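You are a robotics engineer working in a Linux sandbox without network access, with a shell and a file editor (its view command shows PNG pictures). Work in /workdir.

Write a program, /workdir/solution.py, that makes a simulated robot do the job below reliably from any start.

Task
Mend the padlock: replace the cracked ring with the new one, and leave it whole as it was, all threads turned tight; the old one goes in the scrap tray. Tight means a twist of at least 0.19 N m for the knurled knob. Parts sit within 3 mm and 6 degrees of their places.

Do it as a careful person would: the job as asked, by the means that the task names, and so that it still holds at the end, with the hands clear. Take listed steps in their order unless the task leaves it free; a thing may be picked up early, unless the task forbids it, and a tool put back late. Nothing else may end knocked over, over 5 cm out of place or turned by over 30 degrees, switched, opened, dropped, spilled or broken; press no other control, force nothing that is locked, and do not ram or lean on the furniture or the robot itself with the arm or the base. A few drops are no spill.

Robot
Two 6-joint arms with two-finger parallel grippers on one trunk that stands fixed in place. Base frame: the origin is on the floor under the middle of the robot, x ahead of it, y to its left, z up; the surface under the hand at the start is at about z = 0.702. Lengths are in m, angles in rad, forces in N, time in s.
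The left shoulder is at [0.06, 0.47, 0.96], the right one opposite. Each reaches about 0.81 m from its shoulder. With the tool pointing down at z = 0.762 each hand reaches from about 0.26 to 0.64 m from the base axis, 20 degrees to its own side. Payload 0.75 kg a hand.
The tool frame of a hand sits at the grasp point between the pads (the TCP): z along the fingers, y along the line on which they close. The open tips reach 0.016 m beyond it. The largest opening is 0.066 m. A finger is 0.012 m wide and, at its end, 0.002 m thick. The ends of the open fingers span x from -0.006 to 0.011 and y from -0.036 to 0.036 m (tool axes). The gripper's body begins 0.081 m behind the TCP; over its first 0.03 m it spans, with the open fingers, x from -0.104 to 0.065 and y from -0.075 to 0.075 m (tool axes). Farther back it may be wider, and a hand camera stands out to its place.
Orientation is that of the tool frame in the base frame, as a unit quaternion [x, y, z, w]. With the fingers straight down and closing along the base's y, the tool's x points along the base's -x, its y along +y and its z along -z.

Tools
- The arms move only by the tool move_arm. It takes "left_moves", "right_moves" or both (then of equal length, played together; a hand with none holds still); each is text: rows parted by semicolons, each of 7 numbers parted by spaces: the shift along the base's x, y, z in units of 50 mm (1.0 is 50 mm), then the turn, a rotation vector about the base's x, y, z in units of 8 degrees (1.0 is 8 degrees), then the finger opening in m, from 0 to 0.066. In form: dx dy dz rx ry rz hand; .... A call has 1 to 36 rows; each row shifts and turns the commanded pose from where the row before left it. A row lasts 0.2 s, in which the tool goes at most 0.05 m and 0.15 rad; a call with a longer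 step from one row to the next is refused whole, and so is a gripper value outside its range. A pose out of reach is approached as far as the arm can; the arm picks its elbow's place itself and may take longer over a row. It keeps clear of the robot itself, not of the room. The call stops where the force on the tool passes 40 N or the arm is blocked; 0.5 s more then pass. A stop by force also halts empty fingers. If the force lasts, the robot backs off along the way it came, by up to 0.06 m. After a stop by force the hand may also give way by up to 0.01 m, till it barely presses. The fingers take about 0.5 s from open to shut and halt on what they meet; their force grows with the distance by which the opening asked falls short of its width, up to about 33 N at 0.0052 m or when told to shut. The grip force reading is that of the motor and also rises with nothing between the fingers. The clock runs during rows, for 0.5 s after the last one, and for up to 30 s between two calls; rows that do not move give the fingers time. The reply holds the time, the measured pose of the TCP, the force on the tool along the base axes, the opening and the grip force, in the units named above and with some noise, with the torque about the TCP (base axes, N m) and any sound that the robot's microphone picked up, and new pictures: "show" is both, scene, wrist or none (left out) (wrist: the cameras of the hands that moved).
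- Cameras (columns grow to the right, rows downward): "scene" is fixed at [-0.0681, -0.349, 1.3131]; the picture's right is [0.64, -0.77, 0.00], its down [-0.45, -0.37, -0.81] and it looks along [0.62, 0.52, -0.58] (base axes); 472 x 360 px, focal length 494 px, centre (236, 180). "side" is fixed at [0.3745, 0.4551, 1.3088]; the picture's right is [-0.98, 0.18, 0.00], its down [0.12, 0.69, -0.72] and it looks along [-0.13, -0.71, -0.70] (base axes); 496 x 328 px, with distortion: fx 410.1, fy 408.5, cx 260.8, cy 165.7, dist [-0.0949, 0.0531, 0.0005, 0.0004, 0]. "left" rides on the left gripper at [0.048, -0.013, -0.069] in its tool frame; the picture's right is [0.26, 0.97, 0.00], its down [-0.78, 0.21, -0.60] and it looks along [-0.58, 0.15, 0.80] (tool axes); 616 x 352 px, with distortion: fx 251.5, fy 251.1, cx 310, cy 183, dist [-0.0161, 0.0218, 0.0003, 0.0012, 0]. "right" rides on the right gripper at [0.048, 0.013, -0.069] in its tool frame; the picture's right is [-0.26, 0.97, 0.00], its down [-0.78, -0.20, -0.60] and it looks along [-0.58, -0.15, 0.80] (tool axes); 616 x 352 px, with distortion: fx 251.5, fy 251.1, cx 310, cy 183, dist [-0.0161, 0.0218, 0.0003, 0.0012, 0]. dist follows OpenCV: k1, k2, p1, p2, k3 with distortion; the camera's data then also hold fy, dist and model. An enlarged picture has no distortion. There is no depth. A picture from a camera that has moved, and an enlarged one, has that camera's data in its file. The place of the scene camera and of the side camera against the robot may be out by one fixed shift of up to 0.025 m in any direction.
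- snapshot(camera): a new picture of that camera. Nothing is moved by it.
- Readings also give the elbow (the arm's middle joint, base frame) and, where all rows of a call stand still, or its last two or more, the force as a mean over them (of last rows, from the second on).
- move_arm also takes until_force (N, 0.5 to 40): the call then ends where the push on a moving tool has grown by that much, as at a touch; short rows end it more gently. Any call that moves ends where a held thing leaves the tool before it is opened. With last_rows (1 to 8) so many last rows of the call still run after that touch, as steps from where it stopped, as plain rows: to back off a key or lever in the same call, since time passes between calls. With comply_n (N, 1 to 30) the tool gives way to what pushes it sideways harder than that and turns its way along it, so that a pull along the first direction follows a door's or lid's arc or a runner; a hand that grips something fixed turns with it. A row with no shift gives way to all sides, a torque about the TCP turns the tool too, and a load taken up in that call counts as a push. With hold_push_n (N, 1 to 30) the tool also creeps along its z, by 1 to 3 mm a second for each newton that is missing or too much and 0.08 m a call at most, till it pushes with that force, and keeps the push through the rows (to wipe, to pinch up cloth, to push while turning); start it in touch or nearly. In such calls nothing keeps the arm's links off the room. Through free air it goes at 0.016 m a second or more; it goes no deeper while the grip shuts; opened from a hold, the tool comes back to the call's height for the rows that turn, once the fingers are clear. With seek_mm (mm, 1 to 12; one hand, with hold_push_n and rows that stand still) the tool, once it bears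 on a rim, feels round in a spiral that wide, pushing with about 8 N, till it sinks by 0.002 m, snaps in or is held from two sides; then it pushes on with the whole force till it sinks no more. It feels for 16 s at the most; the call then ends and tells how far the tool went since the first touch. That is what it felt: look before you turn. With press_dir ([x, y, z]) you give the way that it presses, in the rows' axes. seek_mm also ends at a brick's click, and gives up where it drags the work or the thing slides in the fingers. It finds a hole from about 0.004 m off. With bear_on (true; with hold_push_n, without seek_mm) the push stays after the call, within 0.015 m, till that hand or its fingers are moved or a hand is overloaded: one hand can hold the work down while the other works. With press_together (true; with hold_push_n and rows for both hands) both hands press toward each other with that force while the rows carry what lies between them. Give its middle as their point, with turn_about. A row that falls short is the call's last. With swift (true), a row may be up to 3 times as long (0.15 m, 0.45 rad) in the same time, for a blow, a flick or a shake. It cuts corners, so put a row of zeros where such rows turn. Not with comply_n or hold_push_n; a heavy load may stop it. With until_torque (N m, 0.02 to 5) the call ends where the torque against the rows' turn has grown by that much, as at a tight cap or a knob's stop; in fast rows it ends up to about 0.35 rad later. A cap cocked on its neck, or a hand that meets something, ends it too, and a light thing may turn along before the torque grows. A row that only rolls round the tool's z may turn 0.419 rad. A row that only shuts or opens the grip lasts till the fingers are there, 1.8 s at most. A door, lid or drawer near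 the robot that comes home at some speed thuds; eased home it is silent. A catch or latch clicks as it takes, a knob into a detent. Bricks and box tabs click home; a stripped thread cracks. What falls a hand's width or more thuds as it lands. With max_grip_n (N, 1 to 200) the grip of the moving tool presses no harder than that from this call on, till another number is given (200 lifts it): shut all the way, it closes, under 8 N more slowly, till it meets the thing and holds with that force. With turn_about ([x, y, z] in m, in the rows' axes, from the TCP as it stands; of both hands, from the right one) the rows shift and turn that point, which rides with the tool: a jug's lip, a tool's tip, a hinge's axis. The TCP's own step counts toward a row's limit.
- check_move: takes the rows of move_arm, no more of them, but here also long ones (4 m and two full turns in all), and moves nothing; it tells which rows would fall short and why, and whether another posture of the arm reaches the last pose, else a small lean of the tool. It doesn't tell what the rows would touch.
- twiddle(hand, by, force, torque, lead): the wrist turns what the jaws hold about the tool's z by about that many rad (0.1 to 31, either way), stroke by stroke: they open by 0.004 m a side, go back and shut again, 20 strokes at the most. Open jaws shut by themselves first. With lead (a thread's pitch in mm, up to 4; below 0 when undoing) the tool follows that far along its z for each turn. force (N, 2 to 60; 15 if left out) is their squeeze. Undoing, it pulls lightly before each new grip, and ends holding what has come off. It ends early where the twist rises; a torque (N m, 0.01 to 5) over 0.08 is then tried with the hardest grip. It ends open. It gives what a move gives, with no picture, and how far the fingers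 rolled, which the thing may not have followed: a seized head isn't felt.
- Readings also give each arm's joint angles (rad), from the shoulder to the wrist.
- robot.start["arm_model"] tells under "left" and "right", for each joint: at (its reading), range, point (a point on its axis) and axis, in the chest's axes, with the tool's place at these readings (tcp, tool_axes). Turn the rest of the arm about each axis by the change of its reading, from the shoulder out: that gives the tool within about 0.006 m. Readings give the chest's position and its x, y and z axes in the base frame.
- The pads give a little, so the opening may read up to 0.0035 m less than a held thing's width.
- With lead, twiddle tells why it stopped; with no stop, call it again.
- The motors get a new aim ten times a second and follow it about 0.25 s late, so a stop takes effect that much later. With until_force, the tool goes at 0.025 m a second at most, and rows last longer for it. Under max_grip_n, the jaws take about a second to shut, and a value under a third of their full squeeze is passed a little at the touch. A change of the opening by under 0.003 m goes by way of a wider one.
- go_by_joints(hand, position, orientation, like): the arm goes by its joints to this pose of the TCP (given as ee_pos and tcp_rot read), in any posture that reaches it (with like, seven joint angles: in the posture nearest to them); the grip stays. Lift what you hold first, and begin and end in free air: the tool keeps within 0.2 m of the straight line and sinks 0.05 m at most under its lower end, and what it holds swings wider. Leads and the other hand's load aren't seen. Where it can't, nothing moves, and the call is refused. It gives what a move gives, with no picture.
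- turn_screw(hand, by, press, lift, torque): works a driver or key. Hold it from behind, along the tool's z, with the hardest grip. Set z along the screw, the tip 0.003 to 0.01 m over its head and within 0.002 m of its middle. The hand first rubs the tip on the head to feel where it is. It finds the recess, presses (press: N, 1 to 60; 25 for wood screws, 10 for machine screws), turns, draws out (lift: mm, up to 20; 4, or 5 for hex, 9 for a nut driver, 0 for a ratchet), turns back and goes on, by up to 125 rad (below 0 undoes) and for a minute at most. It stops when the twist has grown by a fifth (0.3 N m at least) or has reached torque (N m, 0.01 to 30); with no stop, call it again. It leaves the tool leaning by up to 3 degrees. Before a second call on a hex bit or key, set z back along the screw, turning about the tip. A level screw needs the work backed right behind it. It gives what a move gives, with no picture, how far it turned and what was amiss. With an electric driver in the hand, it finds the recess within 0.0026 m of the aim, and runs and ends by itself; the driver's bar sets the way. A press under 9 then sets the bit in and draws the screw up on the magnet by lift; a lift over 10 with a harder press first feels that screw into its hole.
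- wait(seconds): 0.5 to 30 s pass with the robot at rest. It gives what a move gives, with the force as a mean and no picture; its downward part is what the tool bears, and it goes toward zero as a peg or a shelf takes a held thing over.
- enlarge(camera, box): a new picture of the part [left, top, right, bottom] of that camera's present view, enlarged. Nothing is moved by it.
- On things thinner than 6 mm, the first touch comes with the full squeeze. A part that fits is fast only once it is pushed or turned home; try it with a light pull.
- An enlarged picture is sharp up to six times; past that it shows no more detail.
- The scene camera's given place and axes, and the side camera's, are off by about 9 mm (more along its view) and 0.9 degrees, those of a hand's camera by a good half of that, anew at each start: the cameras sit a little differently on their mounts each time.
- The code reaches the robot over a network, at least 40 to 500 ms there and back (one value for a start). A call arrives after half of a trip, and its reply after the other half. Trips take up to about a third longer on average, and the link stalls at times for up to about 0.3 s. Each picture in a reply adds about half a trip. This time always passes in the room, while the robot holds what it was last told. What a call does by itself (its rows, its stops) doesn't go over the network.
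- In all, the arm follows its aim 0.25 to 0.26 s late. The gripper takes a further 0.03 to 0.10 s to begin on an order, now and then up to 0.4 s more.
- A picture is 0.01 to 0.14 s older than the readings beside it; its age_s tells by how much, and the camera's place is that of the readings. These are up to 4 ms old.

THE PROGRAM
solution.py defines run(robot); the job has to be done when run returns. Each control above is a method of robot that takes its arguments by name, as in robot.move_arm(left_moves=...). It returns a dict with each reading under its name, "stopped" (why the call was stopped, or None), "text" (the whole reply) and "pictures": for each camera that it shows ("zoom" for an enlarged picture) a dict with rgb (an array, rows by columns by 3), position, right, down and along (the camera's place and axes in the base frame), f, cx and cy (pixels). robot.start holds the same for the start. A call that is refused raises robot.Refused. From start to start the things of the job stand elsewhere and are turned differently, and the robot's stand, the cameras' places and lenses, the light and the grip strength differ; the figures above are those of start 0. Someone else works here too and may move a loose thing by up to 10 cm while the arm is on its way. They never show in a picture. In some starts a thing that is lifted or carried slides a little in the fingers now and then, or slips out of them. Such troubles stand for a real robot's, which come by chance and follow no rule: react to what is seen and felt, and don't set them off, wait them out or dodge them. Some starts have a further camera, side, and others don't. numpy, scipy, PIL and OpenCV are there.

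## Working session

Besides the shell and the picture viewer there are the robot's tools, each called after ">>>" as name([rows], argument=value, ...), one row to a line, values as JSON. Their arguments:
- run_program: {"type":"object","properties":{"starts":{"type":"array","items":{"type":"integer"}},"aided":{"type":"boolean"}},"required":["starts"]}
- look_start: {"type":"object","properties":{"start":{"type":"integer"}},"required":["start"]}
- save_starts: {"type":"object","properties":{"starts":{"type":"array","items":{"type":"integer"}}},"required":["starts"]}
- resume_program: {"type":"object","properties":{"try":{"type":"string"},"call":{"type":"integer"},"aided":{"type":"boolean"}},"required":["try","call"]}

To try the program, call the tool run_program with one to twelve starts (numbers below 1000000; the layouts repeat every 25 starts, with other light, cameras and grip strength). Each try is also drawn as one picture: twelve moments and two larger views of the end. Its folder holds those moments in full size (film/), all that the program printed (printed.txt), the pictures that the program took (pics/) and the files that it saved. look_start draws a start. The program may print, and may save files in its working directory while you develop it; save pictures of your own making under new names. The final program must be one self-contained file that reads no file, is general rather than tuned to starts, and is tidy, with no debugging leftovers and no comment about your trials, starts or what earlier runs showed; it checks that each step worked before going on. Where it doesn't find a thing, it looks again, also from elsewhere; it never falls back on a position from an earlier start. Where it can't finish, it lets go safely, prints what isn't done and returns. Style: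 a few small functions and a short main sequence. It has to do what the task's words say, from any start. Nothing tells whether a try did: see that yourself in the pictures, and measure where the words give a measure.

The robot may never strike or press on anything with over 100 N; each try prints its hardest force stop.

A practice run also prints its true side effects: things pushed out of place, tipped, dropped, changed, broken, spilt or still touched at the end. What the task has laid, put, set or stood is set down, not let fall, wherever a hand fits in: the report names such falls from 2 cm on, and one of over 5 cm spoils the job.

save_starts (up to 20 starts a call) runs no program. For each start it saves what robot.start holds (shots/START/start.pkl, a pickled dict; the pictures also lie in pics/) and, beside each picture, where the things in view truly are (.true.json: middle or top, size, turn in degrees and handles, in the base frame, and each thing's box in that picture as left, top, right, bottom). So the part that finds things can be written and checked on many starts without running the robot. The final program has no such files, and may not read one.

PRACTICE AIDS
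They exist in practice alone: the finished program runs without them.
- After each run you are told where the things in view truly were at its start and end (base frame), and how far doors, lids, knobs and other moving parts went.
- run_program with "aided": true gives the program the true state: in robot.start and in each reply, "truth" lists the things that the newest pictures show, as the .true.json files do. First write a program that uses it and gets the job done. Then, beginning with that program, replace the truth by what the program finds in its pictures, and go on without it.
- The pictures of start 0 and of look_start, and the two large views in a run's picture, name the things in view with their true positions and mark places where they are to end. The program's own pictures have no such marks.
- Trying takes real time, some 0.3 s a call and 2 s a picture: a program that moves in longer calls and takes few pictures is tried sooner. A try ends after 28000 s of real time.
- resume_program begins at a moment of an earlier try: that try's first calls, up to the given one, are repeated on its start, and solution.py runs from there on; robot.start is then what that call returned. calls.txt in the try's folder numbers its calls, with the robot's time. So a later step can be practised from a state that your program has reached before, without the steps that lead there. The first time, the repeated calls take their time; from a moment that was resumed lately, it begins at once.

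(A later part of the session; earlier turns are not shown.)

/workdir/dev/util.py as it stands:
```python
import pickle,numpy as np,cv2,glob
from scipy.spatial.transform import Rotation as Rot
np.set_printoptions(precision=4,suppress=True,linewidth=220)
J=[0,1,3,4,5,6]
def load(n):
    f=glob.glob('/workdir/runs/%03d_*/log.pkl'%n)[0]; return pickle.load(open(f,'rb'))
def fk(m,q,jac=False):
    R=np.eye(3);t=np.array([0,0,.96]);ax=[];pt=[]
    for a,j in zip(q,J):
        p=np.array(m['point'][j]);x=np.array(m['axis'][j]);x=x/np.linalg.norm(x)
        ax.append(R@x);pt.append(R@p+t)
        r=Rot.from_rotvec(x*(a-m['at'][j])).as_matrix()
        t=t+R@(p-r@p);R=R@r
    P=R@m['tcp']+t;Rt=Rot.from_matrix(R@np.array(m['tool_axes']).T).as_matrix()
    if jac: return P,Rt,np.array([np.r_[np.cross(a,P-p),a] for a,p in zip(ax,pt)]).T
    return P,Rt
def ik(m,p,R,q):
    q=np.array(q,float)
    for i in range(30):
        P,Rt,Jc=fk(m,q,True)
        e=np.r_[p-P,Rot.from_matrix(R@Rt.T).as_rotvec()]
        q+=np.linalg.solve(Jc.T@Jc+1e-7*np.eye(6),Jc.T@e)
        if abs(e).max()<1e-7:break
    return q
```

>>> run_program(starts=[7], aided=true)

```text
start 7: the program ran to its end; ended at 186 s after 41 calls; force stops 0; side effects: none; picture: runs/005_start7/film.png
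truly, at the start (base frame, m): letter ring middle [0.425, 0.15, 0.73], turned -90.0 degrees; letter ring middle [0.425, 0.15, 0.742], turned -90.0 degrees; letter ring middle [0.425, 0.15, 0.754], turned -90.0 degrees; new ring middle [0.302, 0.099, 0.708], turned 142.0 degrees; end plate middle [0.444, 0.15, 0.777], turned -90.0 degrees; knurled knob middle [0.425, 0.15, 0.792], turned -90.0 degrees; cracked ring middle [0.425, 0.15, 0.766], turned -90.0 degrees; scrap top [0.425, 0.035, 0.716], turned -90.0 degrees; scrap tray middle [0.425, 0.035, 0.723], turned -90.0 degrees; padlock frame middle [0.444, 0.15, 0.751], turned -90.0 degrees; mending board middle [0.425, 0.15, 0.711], turned -90.0 degrees
truly, at the end (base frame, m): letter ring middle [0.424, 0.15, 0.73], turned -89.0 degrees; letter ring middle [0.424, 0.15, 0.742], turned -89.0 degrees; letter ring middle [0.424, 0.15, 0.754], turned -89.0 degrees; new ring middle [0.302, 0.099, 0.708], turned 142.0 degrees; end plate middle [0.443, 0.15, 0.777], turned -89.0 degrees; knurled knob middle [0.424, 0.15, 0.797], turned -106.0 degrees; cracked ring middle [0.424, 0.15, 0.766], turned -89.0 degrees; scrap top [0.425, 0.035, 0.716], turned -90.0 degrees; padlock frame middle [0.443, 0.15, 0.751], turned -89.0 degrees; mending board middle [0.425, 0.15, 0.711], turned -90.0 degrees; scrap tray middle [0.425, 0.035, 0.723], turned -90.0 degrees; striped rag middle [0.82, 0.27, 0.956], its own corners [[0.787, 0.452, 0.942], [0.748, 0.144, 0.942], [0.916, 0.157, 0.942], [0.934, 0.344, 0.942]], 60% lying open
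.0, 1.485, -0.038, 1.0, 0.681]', 'left_elbow: [0.2281, 0.3191, 1.1659]', 'fingers rolled: -6.301', 'strokes: 4']
{'name': 'knurled knob', 'centre': [0.424, 0.15, 0.793], 'size': [0.027, 0.027, 0.022], 'yaw': -93.0, 'tilt': 0, 'foot_top_z': [0.782, 0.804]} {'name': 'padlock frame', 'centre': [0.443, 0.15, 0.751], 'size': [0.036, 0.074, 0.079], 'yaw': -89.0, 'tilt': 0, 'foot_top_z': [0.712, 0.791]}
['time: 107.2', 'left_ee_pos: [0.4218, 0.1497, 0.8071]', 'left_tcp_rot: [0.037, 0.999, 0.009, 0.019]', 'left_force: [0.0, 0.5, 0.1]', 'left_mean force: [0.05, 0.08, 0.22]', 'left_wrist_torque: [-0.02, -0.01, 0.0]', 'left_opening: 0.0412', 'left_grip_force: 0.1', 'left_joint angles: [0.74, 0.634, 0.0, 1.499, -0.045, 0.993, 0.689]', 'left_elbow: [0.2271, 0.318, 1.1659]', 'fingers rolled: -6.301', 'strokes: 4']
{'name': 'knurled knob', 'centre': [0.425, 0.15, 0.794], 'size': [0.027, 0.027, 0.022], 'yaw': -95.0, 'tilt': 0, 'foot_top_z': [0.783, 0.805]} {'name': 'padlock frame', 'centre': [0.444, 0.15, 0.751], 'size': [0.036, 0.074, 0.079], 'yaw': -89.0, 'tilt': 0, 'foot_top_z': [0.712, 0.791]}
['time: 145.5', 'left_ee_pos: [0.4252, 0.15, 0.8123]', 'left_tcp_rot: [0.041, 0.999, 0.01, 0.015]', 'left_force: [-0.1, -0.3, 0.1]', 'left_mean force: [0.46, -0.2, -0.33]', 'left_wrist_torque: [-0.03, 0.0, 0.04]', 'left_opening: 0.0414', 'left_grip_force: 0.0', 'left_joint angles: [0.733, 0.635, 0.0, 1.473, -0.04, 1.023, 0.672]', 'left_elbow: [0.228, 0.3191, 1.1661]', 'fingers rolled: -6.301', 'strokes: 4']
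{'name': 'knurled knob', 'centre': [0.425, 0.15, 0.795], 'size': [0.027, 0.027, 0.022], 'yaw': -99.0, 'tilt': 0, 'foot_top_z': [0.784, 0.806]} {'name': 'padlock frame', 'centre': [0.444, 0.15, 0.751], 'size': [0.036, 0.074, 0.079], 'yaw': -89.0, 'tilt': 0, 'foot_top_z': [0.712, 0.791]}
['time: 185.1', 'left_ee_pos: [0.4246, 0.1502, 0.8097]', 'left_tcp_rot: [0.046, 0.999, 0.011, 0.017]', 'left_force: [0.8, -0.1, 0.0]', 'left_mean force: [0.56, -0.32, -0.36]', 'left_wrist_torque: [-0.01, 0.02, 0.0]', 'left_opening: 0.0407', 'left_grip_force: 0.0', 'left_joint angles: [0.737, 0.639, 0.0, 1.48, -0.045, 1.012, 0.668]', 'left_elbow: [0.2281, 0.3179, 1.1661]', 'fingers rolled: -6.301', 'strokes: 4']
{'name': 'knurled knob', 'centre': [0.424, 0.15, 0.797], 'size': [0.027, 0.027, 0.022], 'yaw': -106.0, 'tilt': 0, 'foot_top_z': [0.786, 0.808]} {'name': 'padlock frame', 'centre': [0.443, 0.15, 0.751], 'size': [0.036, 0.074, 0.079], 'yaw': -89.0, 'tilt': 0, 'foot_top_z': [0.712, 0.791]}
```

```bash
cd /workdir; head -4 runs/005*/printed.txt; python3 dev/log.py 5 -m -t; python3 dev/show.py 5
```

```text
0.83362085 [0.42  0.16  0.712] [0.425, 0.15, 0.711]
True
True [ 0.04172373 -0.01135537 -0.06534301]
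True [-0.00229235 -0.00038362  0.00045731  0.03498431  0.00785991  0.01862239] [0.41791478 0.14910266 0.71169661]
1 move_arm 2.9 r [0.3276, -0.4215, 1.0479] F [1.7, 0.5, 0.1] M [0.02, -0.04, -0.04] g 0.066 0.0 j3 1.92 j6 0.17  
2 move_arm 4.8 l [0.3514, 0.2, 0.9142] F [-1.9, 1.4, 0.6] M [-0.01, 0.02, -0.06] g 0.066 0.1 j3 1.77 j6 0.75  
3      T new [0.302, 0.099, 0.708] 142.0/0 | plate [0.444, 0.15, 0.777] -90.0/0 | knob [0.425, 0.15, 0.792] -90.0/0 | cracked [0.425, 0.15, 0.766] -90.0/0 | frame [0.444, 0.15, 0.751] -90.0/0
3   # board step=[ 1.  -6.5  3.7][-0.1 -2.3 -3.3] share=0.9
4 move_arm 6.6 l [0.3994, 0.2607, 0.8589] F [-0.1, -0.6, 0.2] M [-0.03, 0.02, 0.06] g 0.066 0.1 j3 1.88 j6 0.53  
5 move_arm 8.1 l [0.4005, 0.2576, 0.7742] F [0.9, -0.6, -0.1] M [0.0, -0.01, 0.02] g 0.066 0.0 j3 1.92 j6 0.52  
6      T new [0.302, 0.099, 0.708] 142.0/0 | plate [0.444, 0.15, 0.777] -90.0/0 | knob [0.425, 0.15, 0.792] -90.0/0 | cracked [0.425, 0.15, 0.766] -90.0/0 | frame [0.444, 0.15, 0.751] -90.0/0
6   # fingers step=[ 5.4 -1.6 -4.6][0.1 0.1 0.2] share=0.8523
7 move_arm 10.1 l [0.4033, 0.2546, 0.8597] F [-0.1, -0.2, -1.7] M [0.0, -0.07, 0.02] g 0.066 0.2 j3 1.86 j6 0.52  
8 move_arm 11.7 l [0.3762, 0.1548, 0.8598] F [-1.5, 1.6, 0.2] M [-0.02, 0.0, -0.04] g 0.066 0.1 j3 1.66 j6 0.75  
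9      T new [0.302, 0.099, 0.708] 142.0/0 | plate [0.444, 0.15, 0.777] -90.0/0 | knob [0.425, 0.15, 0.792] -90.0/0 | cracked [0.425, 0.15, 0.766] -90.0/0 | frame [0.444, 0.15, 0.751] -90.0/0
9   # board step=[ 6.8 -1.2 -1.8][1.1 0.7 0.6] share=0.914
10 move_arm 13.3 l [0.4266, 0.154, 0.8328] F [-1.7, 1.3, 0.8] M [0.02, 0.02, 0.05] g 0.066 0.1 j3 1.46 j6 0.70  
10   # settle miss=[-1.1 -2.3 -0. ][-0.2 -0.1 -0.2] strain=[ -6.   13.  -10.   -3.   -0.7  -6. ]
11 move_arm 14.2 l [0.4238, 0.1492, 0.8328] F [-1.0, 1.2, 0.0] M [0.06, 0.05, -0.04] g 0.066 0.0 j3 1.46 j6 0.70  
11   # settle miss=[ 1.7  2.4 -0.1][-0.1 -0.1  0.4] strain=[-0.2  4.5 -1.1  3.  -3.  -2.9]
12 move_arm 15.2 l [0.4253, 0.1513, 0.8327] F [1.1, -1.1, -1.4] M [0.02, 0.0, 0.02] g 0.066 0.1 j3 1.46 j6 0.70  
12   # settle miss=[0.2 0.4 0. ][-0.  -0.3 -0.1] strain=[ -6.  -13.   10.   -1.9  -3.   -1.4]
13      T new [0.302, 0.099, 0.708] 142.0/0 | plate [0.444, 0.15, 0.777] -90.0/0 | knob [0.425, 0.15, 0.792] -90.0/0 | cracked [0.425, 0.15, 0.766] -90.0/0 | frame [0.444, 0.15, 0.751] -90.0/0
13   # board step=[-0.2 -1.5  2.5][-0.2 -0.1 -0.2] share=0.928
14 move_arm 16.4 l [0.423, 0.1498, 0.829] F [3.0, -2.3, -1.1] M [0.02, -0.03, -0.06] g 0.066 0.1 j3 1.47 j6 0.70  
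14   # settle miss=[0.2 0.8 1.2][0.1 0.  0. ] strain=[  6.  -13.   10.   -1.8   0.5  -0.6]
15 move_arm 17.3 l [0.4236, 0.1499, 0.8299] F [2.7, -2.6, -1.0] M [0.02, 0.0, -0.01] g 0.066 0.1 j3 1.48 j6 0.69  
15   # settle miss=[-0.4  0.6  0.2][0.2 0.1 0. ] strain=[ -6.  -13.    4.4  -2.1   3.    0.8]
16 move_arm 18.2 l [0.4222, 0.1516, 0.8305] F [0.5, -0.6, -1.0] M [-0.05, -0.01, 0.0] g 0.066 0.0 j3 1.48 j6 0.70  
16   # settle miss=[ 1.  -1.  -0.4][-0.1 -0.3 -0.2] strain=[-2.2 -5.   0.7 -3.  -2.5  6. ]
17 move_arm 19.1 l [0.4242, 0.1503, 0.8309] F [-2.2, 2.4, 0.1] M [0.02, 0.03, 0.05] g 0.066 0.0 j3 1.47 j6 0.69  
17   # settle miss=[-1.   0.2 -0.7][0.1 0.2 0. ] strain=[ -0.2  13.  -10.   -3.   -3.   -6. ]
18 move_arm 20.0 l [0.4228, 0.1518, 0.8297] F [-0.1, -1.4, 1.3] M [-0.03, -0.01, -0.04] g 0.066 0.0 j3 1.48 j6 0.70  
18   # settle miss=[ 0.4 -1.2  0.4][-0.2 -0.2 -0.2] strain=[ 1.1  6.4 10.  -1.   3.   6. ]
19 move_arm 21.3 l [0.4222, 0.1508, 0.8074] F [0.1, -0.3, 1.0] M [0.01, 0.03, 0.06] g 0.066 0.1 j3 1.49 j6 0.69  
19   # settle miss=[ 1.2 -0.5 -0.2][-0.2 -0.1  0.2] strain=[ 6. 13. 10.  1. -3. -6.]
20 move_arm 22.2 l [0.4257, 0.151, 0.8073] F [-2.0, 2.6, 0.6] M [0.01, 0.02, -0.02] g 0.066 0.0 j3 1.49 j6 0.69  
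20   # settle miss=[-2.4 -0.8 -0.1][ 0.5  0.  -0.6] strain=[  1.3  13.  -10.   -3.    3.    6. ]
21 move_arm 23.1 l [0.4253, 0.151, 0.8074] F [-0.5, 0.9, -0.5] M [-0.02, 0.0, -0.05] g 0.066 0.1 j3 1.49 j6 0.70  
21   # settle miss=[-2.  -0.8 -0.2][-0.   0.4 -0.2] strain=[ 6.   7.1 -5.4  2.8  3.   6. ]
22 move_arm 24.1 l [0.4229, 0.1507, 0.8072] F [-0.3, 1.3, -0.2] M [0.0, 0.0, 0.02] g 0.066 0.1 j3 1.49 j6 0.69  
22   # settle miss=[ 0.5 -0.4 -0. ][-0.2 -0.2  0.3] strain=[ 6.   3.1 -1.8  3.  -1.5 -6. ]
23 move_arm 25.0 l [0.4233, 0.1494, 0.8071] F [-1.2, 0.3, -0.6] M [0.03, -0.01, -0.05] g 0.066 0.1 j3 1.49 j6 0.69  
23   # settle miss=[0.  0.8 0.1][0.2 0.  0.2] strain=[ 2.5  1.2 -0.5 -0.9 -3.   6. ]
24      T new [0.302, 0.099, 0.708] 142.0/0 | plate [0.444, 0.15, 0.777] -90.0/0 | knob [0.425, 0.15, 0.792] -90.0/0 | cracked [0.425, 0.15, 0.766] -90.0/0 | frame [0.444, 0.15, 0.751] -90.0/0
24   # board step=[-1.  -0.7  0.3][-0.1  0.  -0. ] share=0.8839
25      T new [0.302, 0.099, 0.708] 142.0/0 | plate [0.444, 0.15, 0.777] -90.0/0 | knob [0.425, 0.15, 0.792] -90.0/0 | cracked [0.425, 0.15, 0.766] -90.0/0 | frame [0.444, 0.15, 0.751] -90.0/0
26 move_arm 28.7 l [0.4232, 0.1498, 0.8075] F [-0.3, 0.51, -0.08] M [0.03, -0.02, -0.04] g 0.0265 16.5 j3 1.49 j6 0.70  
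27      T new [0.302, 0.099, 0.708] 142.0/0 | plate [0.444, 0.15, 0.777] -90.0/0 | knob [0.425, 0.15, 0.792] -90.0/0 | cracked [0.425, 0.15, 0.766] -90.0/0 | frame [0.444, 0.15, 0.751] -90.0/0
27   # board step=[0.  0.  0.1][-0. -0.  0.] share=0.8472
28      T new [0.302, 0.099, 0.708] 142.0/0 | plate [0.444, 0.15, 0.777] -90.0/0 | knob [0.425, 0.15, 0.792] -90.0/0 | cracked [0.425, 0.15, 0.766] -90.0/0 | frame [0.444, 0.15, 0.751] -90.0/0
29      T new [0.302, 0.099, 0.708] 142.0/0 | plate [0.444, 0.15, 0.777] -90.0/0 | knob [0.425, 0.15, 0.792] -90.0/0 | cracked [0.425, 0.15, 0.766] -90.0/0 | frame [0.444, 0.15, 0.751] -90.0/0
30 twiddle 66.8 l [0.4264, 0.1508, 0.8095] F [-0.27, 0.24, -0.42] M [-0.02, -0.01, 0.01] g 0.0416 0.2 j3 1.49 j6 0.68  ['fingers rolled: -6.301', 'strokes: 4']
31      T new [0.302, 0.099, 0.708] 142.0/0 | plate [0.443, 0.151, 0.777] -89.0/0 | knob [0.424, 0.15, 0.793] -93.0/0 | cracked [0.424, 0.15, 0.766] -89.0/0 | frame [0.443, 0.15, 0.751] -89.0/0
31   # board step=[-0.2  0.1  0.1][ 0.  0. -0.] share=0.8913
32      T new [0.302, 0.099, 0.708] 142.0/0 | plate [0.443, 0.151, 0.777] -89.0/0 | knob [0.424, 0.15, 0.793] -93.0/0 | cracked [0.424, 0.15, 0.766] -89.0/0 | frame [0.443, 0.15, 0.751] -89.0/0
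33 twiddle 107.2 l [0.4218, 0.1497, 0.8071] F [0.05, 0.08, 0.22] M [-0.02, -0.01, 0.0] g 0.0412 0.1 j3 1.50 j6 0.69  ['fingers rolled: -6.301', 'strokes: 4']
34      T new [0.302, 0.099, 0.708] 142.0/0 | plate [0.444, 0.15, 0.777] -89.0/0 | knob [0.425, 0.15, 0.794] -95.0/0 | cracked [0.424, 0.15, 0.766] -89.0/0 | frame [0.444, 0.15, 0.751] -89.0/0
34   # board step=[ 0.1 -0.1  0.1][-0.  0.  0.] share=0.9186
35      T new [0.302, 0.099, 0.708] 142.0/0 | plate [0.444, 0.15, 0.777] -89.0/0 | knob [0.425, 0.15, 0.794] -95.0/0 | cracked [0.424, 0.15, 0.766] -89.0/0 | frame [0.444, 0.15, 0.751] -89.0/0
36 twiddle 145.5 l [0.4252, 0.15, 0.8123] F [0.46, -0.2, -0.33] M [-0.03, 0.0, 0.04] g 0.0414 0.0 j3 1.47 j6 0.67  ['fingers rolled: -6.301', 'strokes: 4']
37      T new [0.302, 0.099, 0.708] 142.0/0 | plate [0.444, 0.149, 0.777] -89.0/0 | knob [0.425, 0.15, 0.795] -99.0/0 | cracked [0.425, 0.15, 0.766] -89.0/0 | frame [0.444, 0.15, 0.751] -89.0/0
37   # board step=[ 0.1  0.6 -0.4][0.1 0.  0. ] share=0.9062
38      T new [0.302, 0.099, 0.708] 142.0/0 | plate [0.444, 0.149, 0.777] -89.0/0 | knob [0.425, 0.15, 0.795] -99.0/0 | cracked [0.425, 0.15, 0.766] -89.0/0 | frame [0.444, 0.15, 0.751] -89.0/0
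39 twiddle 185.1 l [0.4246, 0.1502, 0.8097] F [0.56, -0.32, -0.36] M [-0.01, 0.02, 0.0] g 0.0407 0.0 j3 1.48 j6 0.67  ['fingers rolled: -6.301', 'strokes: 4']
40      T new [0.302, 0.099, 0.708] 142.0/0 | plate [0.443, 0.15, 0.777] -89.0/0 | knob [0.424, 0.15, 0.797] -106.0/0 | cracked [0.424, 0.15, 0.766] -89.0/0 | frame [0.443, 0.15, 0.751] -89.0/0
40   # board step=[-0.1 -0.4  0.4][-0.1  0.   0. ] share=0.875
41      T new [0.302, 0.099, 0.708] 142.0/0 | plate [0.443, 0.15, 0.777] -89.0/0 | knob [0.424, 0.15, 0.797] -106.0/0 | cracked [0.424, 0.15, 0.766] -89.0/0 | frame [0.443, 0.15, 0.751] -89.0/0
```

View /workdir/v/a.png

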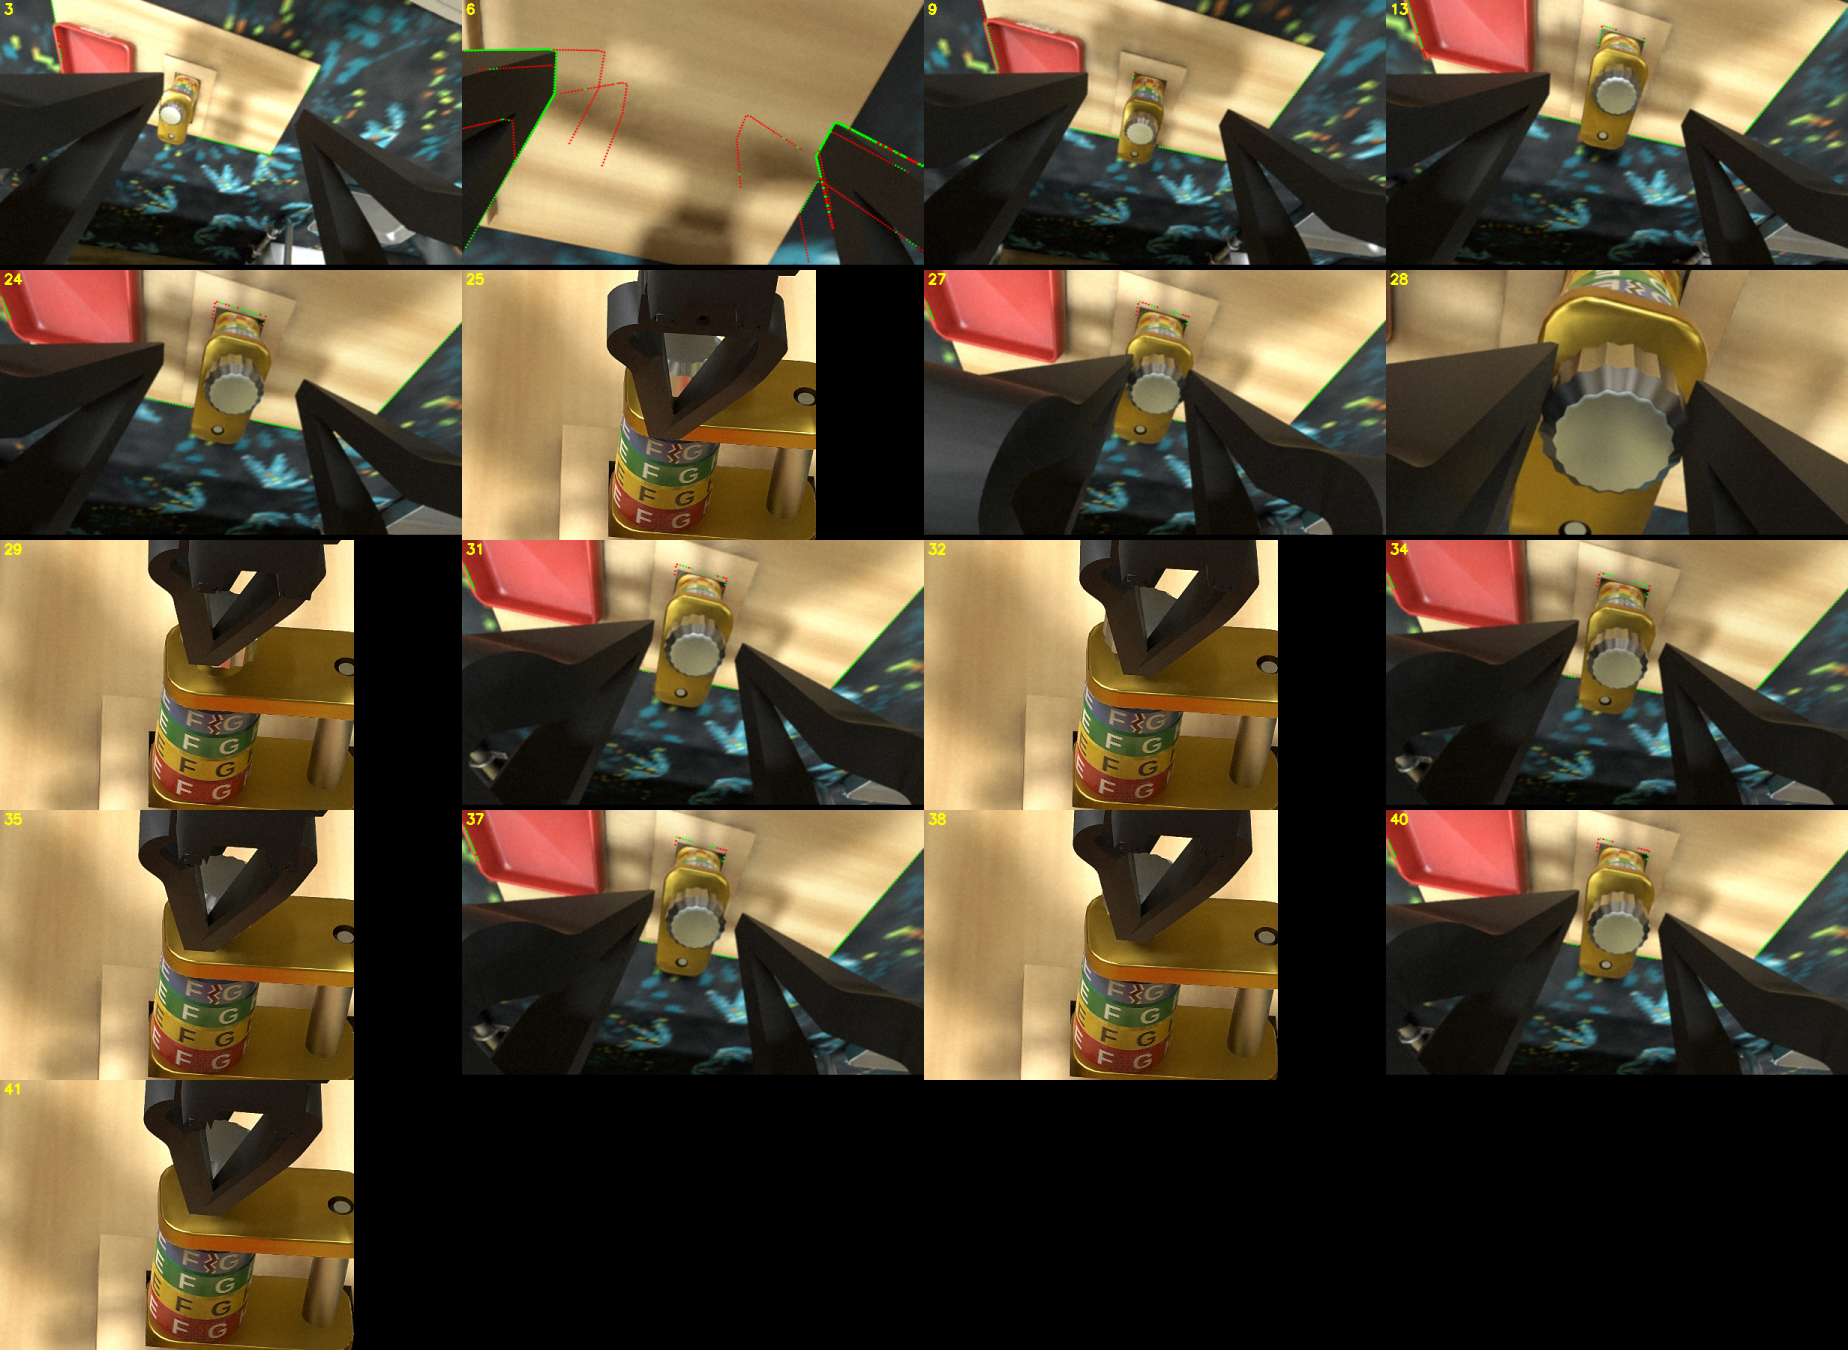

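```bash
cd /workdir; cat > dev/jlog.py <<'E'
import sys;sys.path.insert(0,'/workdir/dev')
from util import *
L=load(int(sys.argv[1]));h=sys.argv[2];lo,hi=int(sys.argv[3]),int(sys.argv[4]);s=L[0][2];m=s['arm_model'][h]
q=np.array(s[h+'_joint angles'])[J];cp=np.array(s[h+'_ee_pos']);cR=fk(m,q)[1];c=0;qc0=q
for n,k,r in L[1:]:
    if n in('note','dots'):continue
    c+=1
    if h+'_moves' in k and n=='move_arm':
        rows=np.array([[float(v) for v in row.split()] for row in k[h+'_moves'].split(';')])
        for w in rows: cp=cp+w[:3]*.05;cR=Rot.from_rotvec(np.radians(w[3:6]*8)).as_matrix()@cR
        q1=np.array(r[h+'_joint angles'])[J];qc=ik(m,cp,cR,q1)
        if lo<=c<=hi:print(c,len(rows),'dcmd',((qc-qc0)*1000).round().astype(int),'dq',((q1-q)*1000).round().astype(int),'lag',((qc-q1)*1000).round().astype(int))
        q=q1;qc0=qc
E
python3 dev/jlog.py 5 left 0 30
```

```text
2 6 dcmd [ 188  280  -84   -2 -215  190] dq [ 187  274  -69   -3 -215  193] lag [  1   6 -15   1   0  -3]
4 4 dcmd [-190   77  116  -29 -214 -231] dq [-184   71  104  -27 -216 -227] lag [-4 12 -4 -1  2 -6]
5 4 dcmd [  12  191   42    8 -237    5] dq [   0  189   44    9 -238   -5] lag [ 8 14 -6 -3  3  4]
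7 4 dcmd [   7 -210  -73   -7  243    7] dq [   6 -178  -63   -7  236    2] lag [  8 -18 -16  -3  10   8]
8 5 dcmd [ 219  147 -207    5   89  222] dq [ 225  117 -195   -3   84  225] lag [  3  11 -28   6  15   6]
10 3 dcmd [ -79  172 -200  -10   56  -63] dq [ -72  172 -201   -6   59  -51] lag [ -4  11 -27   2  12  -6]
11 1 dcmd [16 -6  5  8 -6  3] dq [11  2 -4  2  0  0] lag [  2   3 -18   8   6  -3]
12 1 dcmd [-12 -20  15  -1  -4   2] dq [-5  0  0  4  4  0] lag [ -5 -16  -3   3  -2  -2]
14 1 dcmd [ 16  -4  17   0 -21   1] dq [  5   0  16   0 -25   0] lag [  6 -20  -2   3   3  -1]
15 1 dcmd [-13  -2  -5   0   6   0] dq [-2 -3  2  0  0 -1] lag [ -5 -20  -9   3   9   1]
16 1 dcmd [ 3  6 -3 -2  5  6] dq [-2  0  0  0  9  3] lag [  0 -13 -12   1   5   4]
17 1 dcmd [  2  20 -12  -2  -6 -14] dq [ 0  0 -2 -2 -7 -3] lag [  2   6 -23   1   6  -7]
18 1 dcmd [ 1 -6 21  2  8 13] dq [0 0 2 0 5 3] lag [ 3  1 -3  3  9  3]
19 3 dcmd [  6  47  12   1 -63 -14] dq [  4  40  14   0 -54  -3] lag [ 5  8 -6  4  0 -8]
20 1 dcmd [-13   2 -22   3  -3  13] dq [ -9   2  -2   9 -10   0] lag [  0   7 -26  -2   7   5]
21 1 dcmd [12 -6  5 -8  7  1] dq [  5   0   0 -14   1   5] lag [  7   1 -21   4  12   1]
22 1 dcmd [  2  -3   2   6   5 -16] dq [ 2  0  0  5 11 -9] lag [  7  -2 -19   5   7  -5]
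23 1 dcmd [-3 -2  2 -1 -6 17] dq [ 0  0  0  3 -7  0] lag [  4  -4 -17   2   8  12]
26 2 dcmd [0 0 0 0 0 0] dq [ 0  0 -2 -1  5  7] lag [  4  -4 -15   3   3   5]
```

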